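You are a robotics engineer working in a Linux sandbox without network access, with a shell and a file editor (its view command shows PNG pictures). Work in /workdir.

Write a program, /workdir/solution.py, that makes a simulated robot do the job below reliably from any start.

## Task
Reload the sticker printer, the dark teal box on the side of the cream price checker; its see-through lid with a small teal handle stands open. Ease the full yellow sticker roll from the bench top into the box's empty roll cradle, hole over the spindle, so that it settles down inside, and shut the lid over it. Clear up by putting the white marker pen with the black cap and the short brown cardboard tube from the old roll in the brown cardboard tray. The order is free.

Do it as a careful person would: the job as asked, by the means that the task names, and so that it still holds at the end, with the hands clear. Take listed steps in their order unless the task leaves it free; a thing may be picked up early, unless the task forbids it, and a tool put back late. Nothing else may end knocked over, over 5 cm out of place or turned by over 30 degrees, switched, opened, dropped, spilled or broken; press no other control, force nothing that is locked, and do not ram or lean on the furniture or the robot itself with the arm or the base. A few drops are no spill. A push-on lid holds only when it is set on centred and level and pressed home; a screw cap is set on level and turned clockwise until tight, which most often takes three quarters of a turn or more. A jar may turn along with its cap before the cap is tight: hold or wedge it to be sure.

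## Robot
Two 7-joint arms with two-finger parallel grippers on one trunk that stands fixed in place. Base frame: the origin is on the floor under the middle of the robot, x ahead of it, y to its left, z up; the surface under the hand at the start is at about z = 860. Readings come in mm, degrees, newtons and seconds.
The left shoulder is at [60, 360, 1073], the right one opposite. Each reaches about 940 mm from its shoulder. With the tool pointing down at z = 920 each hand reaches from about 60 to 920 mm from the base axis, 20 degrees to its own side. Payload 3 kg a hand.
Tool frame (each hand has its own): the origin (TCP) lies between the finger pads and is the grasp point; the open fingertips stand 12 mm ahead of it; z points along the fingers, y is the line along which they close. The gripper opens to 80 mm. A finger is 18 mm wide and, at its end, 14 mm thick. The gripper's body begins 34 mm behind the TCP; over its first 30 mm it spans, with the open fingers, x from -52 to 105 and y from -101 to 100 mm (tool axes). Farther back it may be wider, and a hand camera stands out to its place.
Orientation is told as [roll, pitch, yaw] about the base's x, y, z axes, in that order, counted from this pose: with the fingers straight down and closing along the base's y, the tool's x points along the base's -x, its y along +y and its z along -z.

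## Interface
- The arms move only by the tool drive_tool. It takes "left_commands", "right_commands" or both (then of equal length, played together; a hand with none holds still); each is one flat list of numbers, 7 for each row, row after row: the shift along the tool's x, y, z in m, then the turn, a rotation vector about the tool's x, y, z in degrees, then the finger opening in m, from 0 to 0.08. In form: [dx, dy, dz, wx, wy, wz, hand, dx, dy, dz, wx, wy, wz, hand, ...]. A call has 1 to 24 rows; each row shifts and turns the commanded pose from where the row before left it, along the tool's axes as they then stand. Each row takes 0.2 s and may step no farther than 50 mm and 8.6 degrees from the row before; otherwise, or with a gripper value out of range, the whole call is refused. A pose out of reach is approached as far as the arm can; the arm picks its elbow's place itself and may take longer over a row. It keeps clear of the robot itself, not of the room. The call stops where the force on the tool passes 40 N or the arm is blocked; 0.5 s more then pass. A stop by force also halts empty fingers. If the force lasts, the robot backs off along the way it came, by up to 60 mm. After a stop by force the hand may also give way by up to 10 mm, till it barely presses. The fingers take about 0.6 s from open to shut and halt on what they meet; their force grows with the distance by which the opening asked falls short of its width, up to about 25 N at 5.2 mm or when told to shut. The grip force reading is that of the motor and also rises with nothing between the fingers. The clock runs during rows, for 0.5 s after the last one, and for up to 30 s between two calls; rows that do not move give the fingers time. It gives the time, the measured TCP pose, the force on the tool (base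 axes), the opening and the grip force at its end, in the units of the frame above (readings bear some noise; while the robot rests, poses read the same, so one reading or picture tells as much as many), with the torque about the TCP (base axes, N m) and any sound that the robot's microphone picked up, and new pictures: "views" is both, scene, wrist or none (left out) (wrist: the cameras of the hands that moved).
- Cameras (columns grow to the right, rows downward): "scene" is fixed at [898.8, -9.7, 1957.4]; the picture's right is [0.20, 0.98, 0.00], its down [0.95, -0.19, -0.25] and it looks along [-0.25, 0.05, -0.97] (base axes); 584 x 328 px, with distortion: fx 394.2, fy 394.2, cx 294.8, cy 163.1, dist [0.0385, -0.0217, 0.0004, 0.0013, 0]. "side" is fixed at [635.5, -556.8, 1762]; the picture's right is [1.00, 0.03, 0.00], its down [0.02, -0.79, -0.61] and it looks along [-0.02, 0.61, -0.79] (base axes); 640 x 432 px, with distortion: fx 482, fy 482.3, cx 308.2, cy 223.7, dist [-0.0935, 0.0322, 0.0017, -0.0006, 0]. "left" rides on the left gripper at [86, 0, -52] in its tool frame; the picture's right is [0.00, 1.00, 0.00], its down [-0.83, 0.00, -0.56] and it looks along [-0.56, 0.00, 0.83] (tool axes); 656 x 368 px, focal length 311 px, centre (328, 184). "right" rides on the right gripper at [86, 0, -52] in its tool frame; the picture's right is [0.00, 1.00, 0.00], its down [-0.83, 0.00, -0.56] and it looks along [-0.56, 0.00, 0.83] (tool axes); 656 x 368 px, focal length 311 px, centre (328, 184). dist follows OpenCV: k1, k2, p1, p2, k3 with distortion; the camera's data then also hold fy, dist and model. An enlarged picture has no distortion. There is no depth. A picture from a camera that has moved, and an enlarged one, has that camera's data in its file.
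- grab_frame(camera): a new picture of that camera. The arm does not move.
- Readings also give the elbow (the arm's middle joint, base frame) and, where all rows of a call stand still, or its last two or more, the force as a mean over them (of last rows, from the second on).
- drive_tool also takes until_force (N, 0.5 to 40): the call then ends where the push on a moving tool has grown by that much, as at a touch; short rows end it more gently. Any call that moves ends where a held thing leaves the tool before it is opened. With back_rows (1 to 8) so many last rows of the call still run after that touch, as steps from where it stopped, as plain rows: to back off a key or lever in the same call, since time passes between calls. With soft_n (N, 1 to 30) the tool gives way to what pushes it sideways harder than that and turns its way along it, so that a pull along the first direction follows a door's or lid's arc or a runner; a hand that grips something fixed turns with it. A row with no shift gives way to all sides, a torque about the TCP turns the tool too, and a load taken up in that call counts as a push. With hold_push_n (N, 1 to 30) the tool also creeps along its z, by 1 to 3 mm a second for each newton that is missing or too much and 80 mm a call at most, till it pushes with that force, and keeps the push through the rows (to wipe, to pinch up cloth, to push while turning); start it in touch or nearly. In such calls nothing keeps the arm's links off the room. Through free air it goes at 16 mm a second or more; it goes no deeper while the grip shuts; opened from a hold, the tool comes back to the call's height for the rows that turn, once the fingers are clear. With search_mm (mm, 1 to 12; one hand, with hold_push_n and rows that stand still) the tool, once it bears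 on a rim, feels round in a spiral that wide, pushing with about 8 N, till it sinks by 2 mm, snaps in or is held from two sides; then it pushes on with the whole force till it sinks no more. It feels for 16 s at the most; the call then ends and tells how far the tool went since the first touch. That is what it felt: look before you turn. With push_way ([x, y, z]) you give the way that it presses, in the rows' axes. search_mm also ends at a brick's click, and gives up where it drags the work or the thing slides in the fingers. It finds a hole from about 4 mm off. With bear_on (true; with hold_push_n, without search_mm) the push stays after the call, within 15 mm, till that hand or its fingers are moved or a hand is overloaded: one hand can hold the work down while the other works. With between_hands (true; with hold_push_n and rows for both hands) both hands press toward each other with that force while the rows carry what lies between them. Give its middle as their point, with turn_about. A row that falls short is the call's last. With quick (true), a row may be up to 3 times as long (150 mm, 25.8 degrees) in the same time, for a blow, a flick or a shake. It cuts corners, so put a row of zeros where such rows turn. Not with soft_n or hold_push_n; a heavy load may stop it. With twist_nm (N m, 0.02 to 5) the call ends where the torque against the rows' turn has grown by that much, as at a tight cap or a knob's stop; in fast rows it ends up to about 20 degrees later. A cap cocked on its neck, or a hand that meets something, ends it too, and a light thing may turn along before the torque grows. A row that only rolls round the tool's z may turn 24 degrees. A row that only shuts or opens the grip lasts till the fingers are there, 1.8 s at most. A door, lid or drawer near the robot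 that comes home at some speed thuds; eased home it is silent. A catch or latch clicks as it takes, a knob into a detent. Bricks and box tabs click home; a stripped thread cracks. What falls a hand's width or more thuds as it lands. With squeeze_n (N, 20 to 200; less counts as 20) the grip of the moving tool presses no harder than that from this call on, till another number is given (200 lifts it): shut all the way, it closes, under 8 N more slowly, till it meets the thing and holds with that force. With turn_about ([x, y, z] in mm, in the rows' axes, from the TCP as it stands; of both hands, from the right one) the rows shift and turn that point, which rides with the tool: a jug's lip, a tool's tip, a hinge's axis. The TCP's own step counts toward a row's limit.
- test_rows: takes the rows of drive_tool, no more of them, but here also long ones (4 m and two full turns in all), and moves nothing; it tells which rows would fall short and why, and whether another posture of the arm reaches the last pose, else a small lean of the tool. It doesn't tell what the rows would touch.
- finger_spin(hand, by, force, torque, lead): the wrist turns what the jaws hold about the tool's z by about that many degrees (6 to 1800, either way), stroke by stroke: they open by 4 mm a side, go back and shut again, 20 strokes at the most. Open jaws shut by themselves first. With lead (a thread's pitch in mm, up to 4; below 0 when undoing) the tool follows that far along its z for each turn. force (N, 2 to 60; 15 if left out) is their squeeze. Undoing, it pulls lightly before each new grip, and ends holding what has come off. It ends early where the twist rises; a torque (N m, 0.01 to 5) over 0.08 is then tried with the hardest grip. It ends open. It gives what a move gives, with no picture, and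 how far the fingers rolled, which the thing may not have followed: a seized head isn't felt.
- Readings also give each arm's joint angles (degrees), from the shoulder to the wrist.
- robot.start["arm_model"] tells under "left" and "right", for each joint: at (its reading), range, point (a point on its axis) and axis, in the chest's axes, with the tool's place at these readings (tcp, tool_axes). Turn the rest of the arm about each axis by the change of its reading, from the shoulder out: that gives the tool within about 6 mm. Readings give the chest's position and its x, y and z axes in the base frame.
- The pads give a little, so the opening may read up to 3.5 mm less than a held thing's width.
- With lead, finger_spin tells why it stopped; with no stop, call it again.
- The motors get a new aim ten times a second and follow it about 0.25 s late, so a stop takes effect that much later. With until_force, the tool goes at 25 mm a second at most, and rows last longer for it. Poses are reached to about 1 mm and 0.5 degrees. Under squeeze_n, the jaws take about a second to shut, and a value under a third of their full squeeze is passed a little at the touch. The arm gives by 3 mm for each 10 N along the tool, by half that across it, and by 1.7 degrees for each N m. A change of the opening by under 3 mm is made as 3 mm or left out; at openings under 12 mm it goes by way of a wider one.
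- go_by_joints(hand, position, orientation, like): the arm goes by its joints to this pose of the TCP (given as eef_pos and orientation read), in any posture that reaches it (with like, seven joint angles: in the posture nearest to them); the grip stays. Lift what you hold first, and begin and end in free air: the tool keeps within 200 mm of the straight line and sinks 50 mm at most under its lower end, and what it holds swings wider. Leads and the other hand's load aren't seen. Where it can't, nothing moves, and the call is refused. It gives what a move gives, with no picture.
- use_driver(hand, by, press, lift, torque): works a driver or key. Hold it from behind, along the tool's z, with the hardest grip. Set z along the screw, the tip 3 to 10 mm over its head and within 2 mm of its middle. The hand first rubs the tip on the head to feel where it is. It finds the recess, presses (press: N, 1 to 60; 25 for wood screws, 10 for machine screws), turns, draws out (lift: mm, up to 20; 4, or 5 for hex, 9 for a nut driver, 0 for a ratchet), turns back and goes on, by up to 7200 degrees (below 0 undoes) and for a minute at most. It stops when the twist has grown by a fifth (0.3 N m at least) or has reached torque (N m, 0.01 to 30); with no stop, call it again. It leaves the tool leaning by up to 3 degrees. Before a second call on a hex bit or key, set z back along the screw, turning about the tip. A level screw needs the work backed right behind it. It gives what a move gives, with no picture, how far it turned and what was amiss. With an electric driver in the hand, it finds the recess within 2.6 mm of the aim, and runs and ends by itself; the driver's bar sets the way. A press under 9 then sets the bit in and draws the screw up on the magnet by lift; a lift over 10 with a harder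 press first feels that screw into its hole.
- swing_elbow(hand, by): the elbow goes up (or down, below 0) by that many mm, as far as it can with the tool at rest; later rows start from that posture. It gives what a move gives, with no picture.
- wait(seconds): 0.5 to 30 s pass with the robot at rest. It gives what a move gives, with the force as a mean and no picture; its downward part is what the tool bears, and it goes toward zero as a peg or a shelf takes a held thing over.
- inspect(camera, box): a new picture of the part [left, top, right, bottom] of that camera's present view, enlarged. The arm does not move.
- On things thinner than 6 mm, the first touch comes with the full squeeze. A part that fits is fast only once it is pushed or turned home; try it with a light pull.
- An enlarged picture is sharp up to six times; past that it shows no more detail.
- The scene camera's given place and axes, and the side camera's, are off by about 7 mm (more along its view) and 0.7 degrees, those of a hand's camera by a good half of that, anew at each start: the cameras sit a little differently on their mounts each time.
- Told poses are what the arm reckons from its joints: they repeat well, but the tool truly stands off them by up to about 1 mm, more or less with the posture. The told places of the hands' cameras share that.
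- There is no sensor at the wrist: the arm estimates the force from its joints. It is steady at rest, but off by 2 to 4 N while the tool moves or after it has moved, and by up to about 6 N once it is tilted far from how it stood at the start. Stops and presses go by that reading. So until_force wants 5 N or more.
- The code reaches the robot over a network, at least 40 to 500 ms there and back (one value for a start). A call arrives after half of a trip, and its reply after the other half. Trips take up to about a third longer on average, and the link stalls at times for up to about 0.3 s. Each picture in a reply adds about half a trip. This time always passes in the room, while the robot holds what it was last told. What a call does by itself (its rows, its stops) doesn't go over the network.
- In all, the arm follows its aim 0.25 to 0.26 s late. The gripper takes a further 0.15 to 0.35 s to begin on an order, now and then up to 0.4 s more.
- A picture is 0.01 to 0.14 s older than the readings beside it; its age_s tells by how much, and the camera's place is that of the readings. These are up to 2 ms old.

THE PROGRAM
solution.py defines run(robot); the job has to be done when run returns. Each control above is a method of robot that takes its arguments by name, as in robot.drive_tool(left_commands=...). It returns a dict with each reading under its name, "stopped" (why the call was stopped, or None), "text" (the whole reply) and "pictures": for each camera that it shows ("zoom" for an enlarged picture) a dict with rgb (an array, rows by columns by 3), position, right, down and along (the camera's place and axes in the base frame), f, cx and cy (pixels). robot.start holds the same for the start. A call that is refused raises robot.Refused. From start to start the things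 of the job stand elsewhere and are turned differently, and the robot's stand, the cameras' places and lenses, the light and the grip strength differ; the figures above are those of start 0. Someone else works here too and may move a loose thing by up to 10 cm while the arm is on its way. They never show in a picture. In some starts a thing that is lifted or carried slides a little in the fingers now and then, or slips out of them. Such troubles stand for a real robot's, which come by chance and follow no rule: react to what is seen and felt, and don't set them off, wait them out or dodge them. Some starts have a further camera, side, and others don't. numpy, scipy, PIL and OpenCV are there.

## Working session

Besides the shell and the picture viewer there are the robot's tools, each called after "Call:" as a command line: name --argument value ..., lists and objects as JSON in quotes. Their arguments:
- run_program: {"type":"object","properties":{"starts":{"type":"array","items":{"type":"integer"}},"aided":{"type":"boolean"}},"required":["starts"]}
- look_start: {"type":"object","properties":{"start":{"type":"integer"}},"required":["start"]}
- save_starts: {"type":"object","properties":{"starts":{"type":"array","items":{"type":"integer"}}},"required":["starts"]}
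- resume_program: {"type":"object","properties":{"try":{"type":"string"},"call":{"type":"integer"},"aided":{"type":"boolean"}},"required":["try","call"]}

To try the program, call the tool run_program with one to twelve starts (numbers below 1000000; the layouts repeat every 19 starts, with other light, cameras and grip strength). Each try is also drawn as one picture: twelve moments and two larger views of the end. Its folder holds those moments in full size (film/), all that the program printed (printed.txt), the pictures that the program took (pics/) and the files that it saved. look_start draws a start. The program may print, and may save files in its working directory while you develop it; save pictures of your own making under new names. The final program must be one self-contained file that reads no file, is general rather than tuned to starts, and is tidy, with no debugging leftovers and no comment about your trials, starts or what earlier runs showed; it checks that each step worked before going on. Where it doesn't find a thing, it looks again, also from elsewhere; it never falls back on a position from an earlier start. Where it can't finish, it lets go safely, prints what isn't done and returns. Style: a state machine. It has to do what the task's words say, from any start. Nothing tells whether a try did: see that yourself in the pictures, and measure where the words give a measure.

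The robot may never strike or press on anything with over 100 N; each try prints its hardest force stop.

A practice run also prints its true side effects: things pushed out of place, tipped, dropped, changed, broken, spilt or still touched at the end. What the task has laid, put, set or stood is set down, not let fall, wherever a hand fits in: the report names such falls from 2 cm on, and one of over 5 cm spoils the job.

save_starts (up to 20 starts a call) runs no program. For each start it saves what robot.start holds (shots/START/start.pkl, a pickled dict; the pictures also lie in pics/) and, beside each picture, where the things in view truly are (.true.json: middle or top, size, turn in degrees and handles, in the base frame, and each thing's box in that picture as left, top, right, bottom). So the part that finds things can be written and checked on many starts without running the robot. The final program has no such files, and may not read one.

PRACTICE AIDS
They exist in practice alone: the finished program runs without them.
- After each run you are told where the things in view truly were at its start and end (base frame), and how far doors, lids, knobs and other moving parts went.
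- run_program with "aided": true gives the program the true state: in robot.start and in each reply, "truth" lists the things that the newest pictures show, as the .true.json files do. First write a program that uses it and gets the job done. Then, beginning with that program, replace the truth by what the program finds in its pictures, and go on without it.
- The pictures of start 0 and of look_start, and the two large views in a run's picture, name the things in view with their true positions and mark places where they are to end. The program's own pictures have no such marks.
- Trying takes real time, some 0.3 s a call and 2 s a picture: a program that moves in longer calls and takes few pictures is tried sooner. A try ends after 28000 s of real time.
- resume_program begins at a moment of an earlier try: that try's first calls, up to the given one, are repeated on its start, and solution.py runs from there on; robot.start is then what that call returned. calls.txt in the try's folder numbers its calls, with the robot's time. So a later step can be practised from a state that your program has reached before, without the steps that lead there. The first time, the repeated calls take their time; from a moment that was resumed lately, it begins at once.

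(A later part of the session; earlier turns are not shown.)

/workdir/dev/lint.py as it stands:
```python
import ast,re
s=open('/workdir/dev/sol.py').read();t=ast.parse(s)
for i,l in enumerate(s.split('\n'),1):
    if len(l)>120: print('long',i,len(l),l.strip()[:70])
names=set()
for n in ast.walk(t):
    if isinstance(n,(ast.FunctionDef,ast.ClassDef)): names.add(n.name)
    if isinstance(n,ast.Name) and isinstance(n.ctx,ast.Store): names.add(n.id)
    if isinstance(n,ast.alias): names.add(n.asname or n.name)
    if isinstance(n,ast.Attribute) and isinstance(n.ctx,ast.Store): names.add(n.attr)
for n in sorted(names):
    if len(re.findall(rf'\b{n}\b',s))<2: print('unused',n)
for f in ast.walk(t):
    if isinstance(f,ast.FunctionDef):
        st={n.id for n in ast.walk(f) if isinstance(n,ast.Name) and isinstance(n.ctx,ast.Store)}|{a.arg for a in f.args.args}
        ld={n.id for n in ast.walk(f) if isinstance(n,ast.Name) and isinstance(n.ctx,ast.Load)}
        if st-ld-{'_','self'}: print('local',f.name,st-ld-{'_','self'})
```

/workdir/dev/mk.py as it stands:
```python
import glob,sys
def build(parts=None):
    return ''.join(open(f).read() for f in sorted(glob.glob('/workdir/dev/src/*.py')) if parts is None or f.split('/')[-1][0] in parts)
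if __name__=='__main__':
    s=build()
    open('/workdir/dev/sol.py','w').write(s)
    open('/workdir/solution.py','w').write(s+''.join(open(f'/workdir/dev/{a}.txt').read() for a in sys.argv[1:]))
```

```bash
cd /workdir/dev && python3 mk.py && python3 lint.py; wc -l /workdir/solution.py; cat src/e_job.py
```

```text
1516 /workdir/solution.py


# ----------------------------------------------------------------------- job

class Job:
    """The state machine: each state does one step and returns the next state."""

    def __init__(self, robot):
        self.robot = robot
        self.left, self.right = Arm(robot, "left"), Arm(robot, "right")
        self.printer = self.tray = self.sponge = None
        self.items = dict.fromkeys(CYLINDERS)
        self.done, self.tries = set(), Counter()
        self.arm = self.name = self.goal = self.grasp = self.relaid = None

    def run(self):
        state = self.prepare
        for _ in range(MOST_STEPS):
            try:
                state = state()
            except (Mishap, self.robot.Refused) as trouble:
                print(f"{state.__name__}: {trouble}")
                state = self.recover if state != self.recover else self.choose
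            if state is None:
                break
        self.withdraw()
        undone = [text for name, text in PARTS.items() if name not in self.done]
        print("Not done: " + "; ".join(undone) if undone else "The job is done.")

    # ---- what is known of the bench

    def printer_shapes(self):
        blocks = PRINTER_BLOCKS[:-1] if "lid" in self.done else PRINTER_BLOCKS
        return [self.printer.to_base(corners((x0, y0, 0), (x1, y1, top))) for x0, x1, y0, y1, top in blocks]

    def tray_shapes(self):
        (x, y, z), wall = TRAY * [0.5, 0.5, 1], TRAY_WALL
        boxes = (((-x, -y, 0), (x, y, wall)), ((-x, -y, 0), (wall - x, y, z)), ((x - wall, -y, 0), (x, y, z)),
                 ((-x, -y, 0), (x, wall - y, z)), ((-x, y - wall, 0), (x, y, z)))
        return [self.tray.to_base(corners(low, high)) for low, high in boxes]

    def shapes(self, but=()):
        """Everything that stands on the bench, as sets of points."""
        shapes = [item.surface() for name, item in self.items.items() if item is not None and name not in but]
        shapes += self.printer_shapes() if self.printer else []
        shapes += self.tray_shapes() if self.tray else []
        return shapes + ([self.sponge.to_base(box_of(SPONGE))] if self.sponge else [])

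    def travel(self, arm, pose):
        other = self.left if arm is self.right else self.right
        relief = Relief(self.shapes())
        other.rest(relief)
        arm.travel(pose, relief)

    def on_bench(self, places):
        local = self.printer.to_local(places)[..., :2]
        return ((local > WORK_AREA[0]) & (local < WORK_AREA[1])).all(axis=-1)

    def in_tray(self, places):
        return (np.abs(self.tray.to_local(places)[..., :2]) < TRAY[:2] / 2).all(axis=-1)

    def loose(self, places):
        """Whether these places are on the open bench."""
        beside = (np.abs(self.printer.to_local(places)[..., :2] - PRINTER_MIDDLE) > PRINTER_HALF).any(axis=-1)
        return self.on_bench(places) & beside & (self.tray is None or ~self.in_tray(places))

    def hiding(self, arm, name):
        """The shapes that may hide this item from the arm's camera."""
        shapes = self.printer_shapes()[1:]
        shapes += [block.to_base(box_of(size)) for block, size in ((self.tray, TRAY), (self.sponge, SPONGE)) if block]
        if name == "tube" and self.items["roll"] is not None:
            shapes.append(self.items["roll"].surface())
        if arm.load is not None:
            shapes.append(arm.pose[:3] + arm.load.points() @ axes_of(arm.pose).T)
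        return shapes

    def look(self, arm):
        """Takes a picture and brings what is known up to date with it."""
        view = arm.view()
        held = [] if arm.load is None else self.hiding(arm, None)[-1:]
        known = view.without(held + [item.surface() for item in self.items.values() if item])
        tray = find_block(view, view.brown, known, box_of(TRAY), self.on_bench)
        if tray or (self.tray and tray_was_moved(view, known, self.tray)):
            self.tray = tray
        self.sponge = find_block(view, view.green, known, box_of(SPONGE, SPONGE_FOAM), self.on_bench) or self.sponge
        for name, finder in (("roll", find_roll), ("tube", find_tube), ("pen", find_pen)):
            if name in self.done:
                self.items[name] = self.find_packed(view, name) or self.items[name]
            elif arm.load is None or arm.load.name != name:
                known = view.without(self.hiding(arm, name))
                old, new = self.items[name], finder(view, known, self.loose)
                if old is None or any(item and view.shows(item.surface(5), known) > 0.85 for item in (old, new)):
                    self.items[name] = new
        return view

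    def look_at(self, arm, place, height):
        """Looks down on a place, from higher up where the hand would not be clear of what stands there."""
        pose = arm.above(place, height)
        clear = Relief(self.shapes()).lowest(pose[None], hand_points(OPEN), 14)[0] + 25
        self.travel(arm, raised(pose, max(clear - pose[2], 0)))
        return self.look(arm)

    def find_packed(self, view, name):
        """The pen or the tube in the tray."""
        if self.tray is None or name == "roll":
            return None
        finder = find_pen if name == "pen" else find_packed_tube
        return finder(view, view.clear, self.in_tray, BENCH + TRAY_WALL)

    def find_tray(self, arm):
        for spot in TRAY_LOOKS:
            if self.tray is not None:
                return
            self.look_at(arm, self.printer.to_base(spot), 390)
        if self.tray is None:
            raise Mishap("the tray isn't to be seen")

    # ---- getting ready

    def prepare(self):
        """Brings both arms to rest, calibrates their cameras and finds the printer."""
        self.tries["start"] += 1
        for arm in (self.left, self.right):
            arm.move(np.append(REST[arm.name][:3], arm.pose[3:]))
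            arm.move(np.append(REST[arm.name][:4], [0, 0]), REST[arm.name])
            arm.rest_joints = arm.joints
        for arm in (self.right, self.left):
            fits = []
            for pose in CALIBRATION_POSES:
                self.travel(arm, pose)
                fits.append(calibrate(arm.picture(), arm.gap))
                if fits[-1][1] > 0.45:
                    break
            arm.mount = max(fits, key=lambda fit: fit[1])[0]
            if arm is self.right:
                self.find_printer()
        return self.survey

    def find_printer(self):
        for spot in PRINTER_LOOKS:
            self.travel(self.right, self.right.above(np.array(spot), 400 + 30 * self.tries["start"]))
            self.printer = find_printer(self.right.view())
            if self.printer is not None:
                return
        raise Mishap("the printer isn't to be seen")

    def survey(self):
        self.find_tray(self.left)
        self.look_at(self.left, self.printer.to_base(BENCH_LOOKS[0]), 390)
        return self.choose

    def choose(self):
        """Picks the next part of the job, leaving for later what is hard to get at."""
        todo = [name for name in ("pen", "tube", "roll") if name not in self.done and self.tries[name] < MOST_TRIES]
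        if self.printer is None or self.left.mount is None:
            return self.prepare if self.tries["start"] < 3 else None
        if "roll" in self.done and "lid" not in self.done and self.tries["lid"] < 3:
            return self.shut_lid
        if not todo:
            return None
        self.name = min(todo, key=lambda name: self.tries[name] // 4 + (name == "pen" and self.pen_is_crowded()))
        self.tries[self.name] += 1
        item = self.items[self.name]
        if item is None:
            return self.search
        return self.check_tray if self.name != "roll" and self.tray and self.in_tray(item.centre) else self.aim

    def pen_is_crowded(self):
        """Whether the roll or the tube is in the way of a good grasp of the pen."""
        def cost(shapes):
            return min((grasp.cost for grasp in plan_grasps(1, pen, shapes, TILTS)), default=np.inf)

        pen = self.items["pen"]
        return pen is not None and cost(self.shapes(but=["pen"])) > cost(self.shapes(but=CYLINDERS)) + 10

    def search(self):
        """Looks for a missing item from one place after the other."""
        for spot in BENCH_LOOKS:
            arm = self.left if spot[1] > LEFT_FROM["bench"] else self.right
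            view = self.look_at(arm, self.printer.to_base(spot), 390 - 50 * (self.tries[self.name] % 3))
            if self.items[self.name] is not None:
                return self.aim
            if self.find_packed(view, self.name):
                break
        return self.check_cradle if self.name == "roll" else self.check_tray

    # ---- taking an item

    def aim(self):
        """Looks at the item from straight above until it lies still, then plans what to do with it."""
        self.find_tray(self.left)
        for _ in range(6):
            before = self.items[self.name]
            if before is None:
                raise Mishap(f"the {self.name} is gone from its place")
            arm = self.left if self.printer.to_local(before.centre)[1] > LEFT_FROM[self.name] else self.right
            self.look_at(arm, before.centre, 250 + 15 * (self.tries[self.name] // 2))
            if self.items[self.name] is not None and apart(self.items[self.name].centre, before.centre) < 8:
                return self.plan
        raise Mishap(f"the {self.name} doesn't lie still")

    def spots(self, arm, goal):
        if goal == "tray":
            places = self.tray.to_base(grid(np.arange(-84, 85, 12), np.arange(-48, 49, 12), [TRAY_WALL]))
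            costs = 0.25 * np.abs(self.printer.to_local(places)[:, 1] - self.printer.to_local(self.tray.foot)[1]
                                  - (24 if self.name == "pen" else -30))
        else:
            places = self.printer.to_base(HANDY + grid(np.arange(-60, 61, 20), np.arange(-120, 121, 20), [0]))
            costs = 0.1 * np.linalg.norm(places - self.printer.to_base(HANDY), axis=1)
        return Spots(arm.side, self.name, places, costs, self.shapes(but=[self.name]))

    def ways(self, item):
        """Ways to deal with an item, as arm, goal and grasp: to its place, else to a handier one on the bench."""
        shapes, harsh = self.shapes(but=[item.name]), []
        if item.name == "roll":
            arms, goals = (self.right, self.left), ["bench"]
            if item.standing:
                yield from ((self.right, "cradle", grasp) for grasp in plan_grasps(-1, item, shapes, [SEAT_TILT])[:8])
        else:
            handy = self.relaid is not None and apart(self.relaid, item.centre) < 20
            arms, goals = (self.left, self.right), ["tray"] if handy else ["tray", "bench"]
        for goal, arm in itertools.product(goals, arms):
            grasps = plan_grasps(arm.side, item, shapes, TILTS)
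            for cost, grasp in plan_transfers(grasps, self.spots(arm, goal), item.name == "roll" or item.standing)[:8]:
                if cost < HARSH:
                    yield arm, goal, grasp
                else:
                    harsh.append((arm, goal, grasp))
        yield from harsh
        if item.name == "pen":
            for arm in arms:
                drags = plan_drags(arm.side, item, shapes, self.printer.to_base(OPEN_BENCH))
                yield from ((arm, "drag", drag) for drag in drags[:8])

    def plan(self):
        """Takes the first way that the arm can follow."""
        self.find_tray(self.left)
        relief = Relief(self.shapes())
        for arm, goal, grasp in self.ways(self.items[self.name]):
            if arm.can_follow([*arm.route(arm.pose, raised(grasp.pose, HOVER), relief, None), grasp.pose]):
                self.arm, self.goal, self.grasp = arm, goal, grasp
                return self.approach
        raise Mishap(f"no hand can get at the {self.name}")

    def approach(self):
        """Goes to just above the grasp and checks from there that the item is where it was."""
        arm, grasp, item = self.arm, self.grasp, self.items[self.name]
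        clear = Relief(self.shapes()).lowest(grasp.pose[None], hand_points(OPEN), 8)[0] + 8
        self.travel(arm, raised(grasp.pose, max(HOVER, clear - grasp.pose[2])))
        view = arm.view()
        if self.name == "pen":
            seen = fit_pen(view, item)
        elif not item.standing:
            seen = item if still_lies(view, item) else None
        else:
            finder = find_roll if self.name == "roll" else find_tube
            seen = finder(view, view.without(self.hiding(arm, self.name)), within(30, item.centre))
        if seen is None or apart(seen.centre, item.centre) > 5:
            self.items[self.name] = seen or item
            arm.move(raised(arm.pose, 40))
            self.look(arm)
            raise Mishap(f"the {self.name} is no longer where it was")
        turn = 0.0 if item.standing else wrap(2 * (seen.yaw - item.yaw)) / 2
        place = seen.centre + about_z(turn) @ (grasp.pose[:3] - item.centre)
        self.grasp = replace(grasp, pose=np.concatenate([place[:2], grasp.pose[2:]]))
        self.items[self.name] = replace(item, centre=seen.centre, yaw=item.yaw + turn)
        return self.drag if self.goal == "drag" else self.take

    def descend(self, slack):
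        """Feels the way down to the grasp; returns whether the hand touched something."""
        arm, pose = self.arm, self.grasp.pose
        arm.fingers(self.grasp.opening)
        arm.move(raised(pose, arm.pose[2] - pose[2]))
        touched = arm.drive(pose, step=8, until_force=TOUCH)
        if arm.measured[2] > pose[2] + slack:
            raise Mishap(f"the hand met something on its way down to the {self.name}")
        return bool(touched)

    def drag(self):
        """Draws the pen out of a place where the fingers can't get round it."""
        arm, pen = self.arm, self.items["pen"]
        if self.descend(8):
            arm.drive(raised(arm.pose, -3))
        arm.fingers(0, squeeze_n=20)
        start = arm.pose
        arm.drive(start + self.grasp.shift, step=8, until_force=20)
        self.items["pen"] = replace(pen, centre=pen.centre + (arm.pose - start)[:3] * [1, 1, 0])
        arm.fingers(self.grasp.opening)
        arm.move(raised(arm.pose, HOVER), step=15)
        arm.opening = OPEN
        return self.choose

    def take(self):
        arm, grasp = self.arm, self.grasp
        self.descend(4)
        opening, squeeze = GRIP[self.name]
        arm.fingers(opening, squeeze_n=squeeze)
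        if not arm.holds(self.name):
            arm.fingers(grasp.opening)
            raise Mishap(f"the fingers missed the {self.name}")
        arm.load, self.items[self.name] = grasp.load, None
        arm.move(raised(arm.pose, 25), step=12)
        return self.seat_roll if self.goal == "cradle" else self.set_down

    # ---- putting it in its place

    def set_down(self):
        arm, load = self.arm, self.arm.load
        upright = self.name == "roll" or abs((axes_of(self.grasp.pose) @ load.axis)[2]) > 0.8
        for _ in range(4):
            self.find_tray(arm)
            spots, tray = self.spots(arm, self.goal), self.tray
            release, _ = spots.best(load, upright)
            if release is None:
                self.goal = "bench"
                continue
            self.travel(arm, raised(release, HOVER))
            self.look(arm)
            if self.goal == "tray" and (self.tray is None or apart(self.tray.foot, tray.foot) > 5):
                continue
            arm.drive(release, step=8, until_force=TOUCH)
            arm.check_hold()
            if arm.measured[2] < release[2] + 12:
                self.let_go(load.landed(arm.pose, spots.floor))
                if self.goal == "tray":
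                    return self.check_tray
                self.relaid = self.items[self.name].centre
                return self.choose
            arm.move(raised(release, HOVER))
        raise Mishap(f"there is no free place for the {self.name}")

    def let_go(self, landed):
        arm = self.arm
        width, arm.load, self.items[self.name] = arm.load.width, None, landed
        arm.fingers(width + RELEASE)
        arm.move(raised(arm.pose, 60), step=15)
        arm.opening = OPEN

    def check_tray(self):
        for spot in TRAY_CHECKS:
            self.find_tray(self.left)
            item = self.find_packed(self.look_at(self.left, self.tray.to_base(spot), 300), self.name)
            if item is not None:
                self.items[self.name] = item
                self.done.add(self.name)
                return self.choose
        if self.items[self.name] is not None and not self.loose(self.items[self.name].centre):
            self.items[self.name] = None
        raise Mishap(f"the {self.name} isn't to be seen in the tray")

    def go_to_printer(self, pose):
        """Brings the right hand to a pose over the cradle, coming in from the bench's side."""
        if apart(self.right.pose, pose) > 70:
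            self.travel(self.right, pose + np.append(110 * heading(self.printer.yaw + 90), [0, 0, 0]))
        self.right.move(pose)

    def seat_roll(self):
        """Sights the spindle past the roll, then lowers the roll over it until the fingers meet the rim."""
        arm, length = self.arm, CYLINDERS["roll"][1]
        facing = self.printer.yaw + SEAT_HEADING
        for nudge in NUDGES:
            spindle = self.printer.to_base(SPINDLE_TOP * UP)
            sighting = np.append(spindle - 55 * heading(facing), [facing, 0, SEAT_TILT])
            sighting[2] = BENCH + CRADLE_RIM + length + 22
            self.go_to_printer(sighting)
            view = arm.view()
            seen = find_spindle(view, spindle)
            top = find_roll_top(view, view.clear, within(25, arm.measured), arm.measured[2], 20)
            if seen is None or top is None:
                break
            self.printer = replace(self.printer, foot=np.append(seen[:2], BENCH))
            hang = top - arm.measured[:3]
            over = np.concatenate([(seen - hang)[:2] + nudge, sighting[2:]])
            arm.move(over, step=15)
            seated = raised(over, BENCH + CRADLE_RIM + FINGERS_ON_RIM - over[2])
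            arm.drive(raised(seated, -3), step=5, until_force=TOUCH)
            arm.check_hold()
            if arm.measured[2] + hang[2] - length < seen[2] - 6:
                self.let_go(None)
                return self.check_cradle
            arm.move(over, step=15)
        self.goal = "bench"
        return self.set_down

    def check_cradle(self):
        spindle = self.printer.to_base(SPINDLE_TOP * UP)
        facing, height = self.printer.yaw + SEAT_HEADING, BENCH + CRADLE_FLOOR + CYLINDERS["roll"][1]
        for back, rise in CRADLE_CHECKS:
            self.go_to_printer(np.append(spindle - back * heading(facing) + rise * UP, [facing, 0, SEAT_TILT]))
            view = self.right.view()
            top = find_roll_top(view, view.clear, within(25, spindle), height, 20)
            if top is not None and apart(top, spindle) < 7 and top[2] < height + 13:
                self.items["roll"] = None
                self.done.add("roll")
                return self.choose
        raise Mishap("the roll isn't down in the cradle")

    # ---- the lid

    def by_handle(self, angle, aside, above):
        """The pose of the shut, upright fingers by the handle when the lid is open by this angle."""
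        turn = np.radians(angle + HANDLE_LEAD)
        place = HINGE + [-2, HANDLE_ARM * np.cos(turn) + aside, HANDLE_ARM * np.sin(turn) + above]
        return np.append(self.printer.to_base(place), [self.printer.yaw + LID_HEADING, 0, 0])

    def shut_lid(self):
        """Swings the lid over by its handle, eases it down from above and presses until its catch clicks."""
        arm = self.right
        self.tries["lid"] += 1
        behind = self.by_handle(LID_OPEN, -34, 0)
        relief = Relief(self.shapes())
        self.left.rest(relief)
        arm.swing(raised(behind, ALOFT - behind[2]), LID_POSTURE, relief)
        arm.fingers(0)
        arm.heard = ""
        arcs = ([behind], [self.by_handle(angle, -17.5, 0) for angle in np.arange(LID_OPEN, 41, -7)],
                [self.by_handle(42, -26, 24), self.by_handle(42, 0, 24)],
                [self.by_handle(angle, 0, FINGERS_ON_HANDLE) for angle in (42, 35, 28, 21, 14, 8, 3)])
        for arc in arcs:
            if arm.drive(*arc, step=8, until_force=25):
                raise Mishap("the lid doesn't swing")
        shut = self.by_handle(0, 0, FINGERS_ON_HANDLE)
        for _ in range(6):  # the arm gives, so each step presses about 8 N harder
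            if "click" in arm.heard or arm.drive(raised(arm.pose, -2.5), step=1):
                break
        home = abs(arm.measured[2] - shut[2]) < 4
        arm.move(raised(shut, 70), step=20)
        if not home or "click" not in arm.heard:
            raise Mishap("the lid's catch hasn't taken")
        self.done.add("lid")
        return self.choose

    # ---- trouble

    def recover(self):
        """Frees the hands after a mishap."""
        for arm in (self.left, self.right):
            self.put_back(arm)
            if arm.pose[2] < REST[arm.name][2] - 100:
                arm.drive(raised(arm.pose, 50), step=15)
            if arm.opening != OPEN:
                arm.fingers(OPEN)
        self.right.rest(Relief(self.shapes()))
        return self.choose

    def put_back(self, arm):
        """Sets what the arm still holds down where it was taken, or else on whatever is under it."""
        if arm.load is not None:
            with suppress(Mishap, self.robot.Refused):
                self.travel(arm, raised(self.grasp.pose, HOVER))
        if arm.load is not None:
            floor = Relief(self.shapes()).lowest(arm.pose[None], arm.load.points(), 0)[0]
            arm.drive(raised(arm.pose, min(floor - arm.pose[2], 0)), step=8, until_force=TOUCH)
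            self.let_go(None)

    def withdraw(self):
        for arm in (self.right, self.left):
            try:
                self.put_back(arm)
                arm.rest(Relief(self.shapes()))
            except (Mishap, self.robot.Refused) as trouble:
                print(f"withdraw: {trouble}")


def run(robot):
    Job(robot).run()
```

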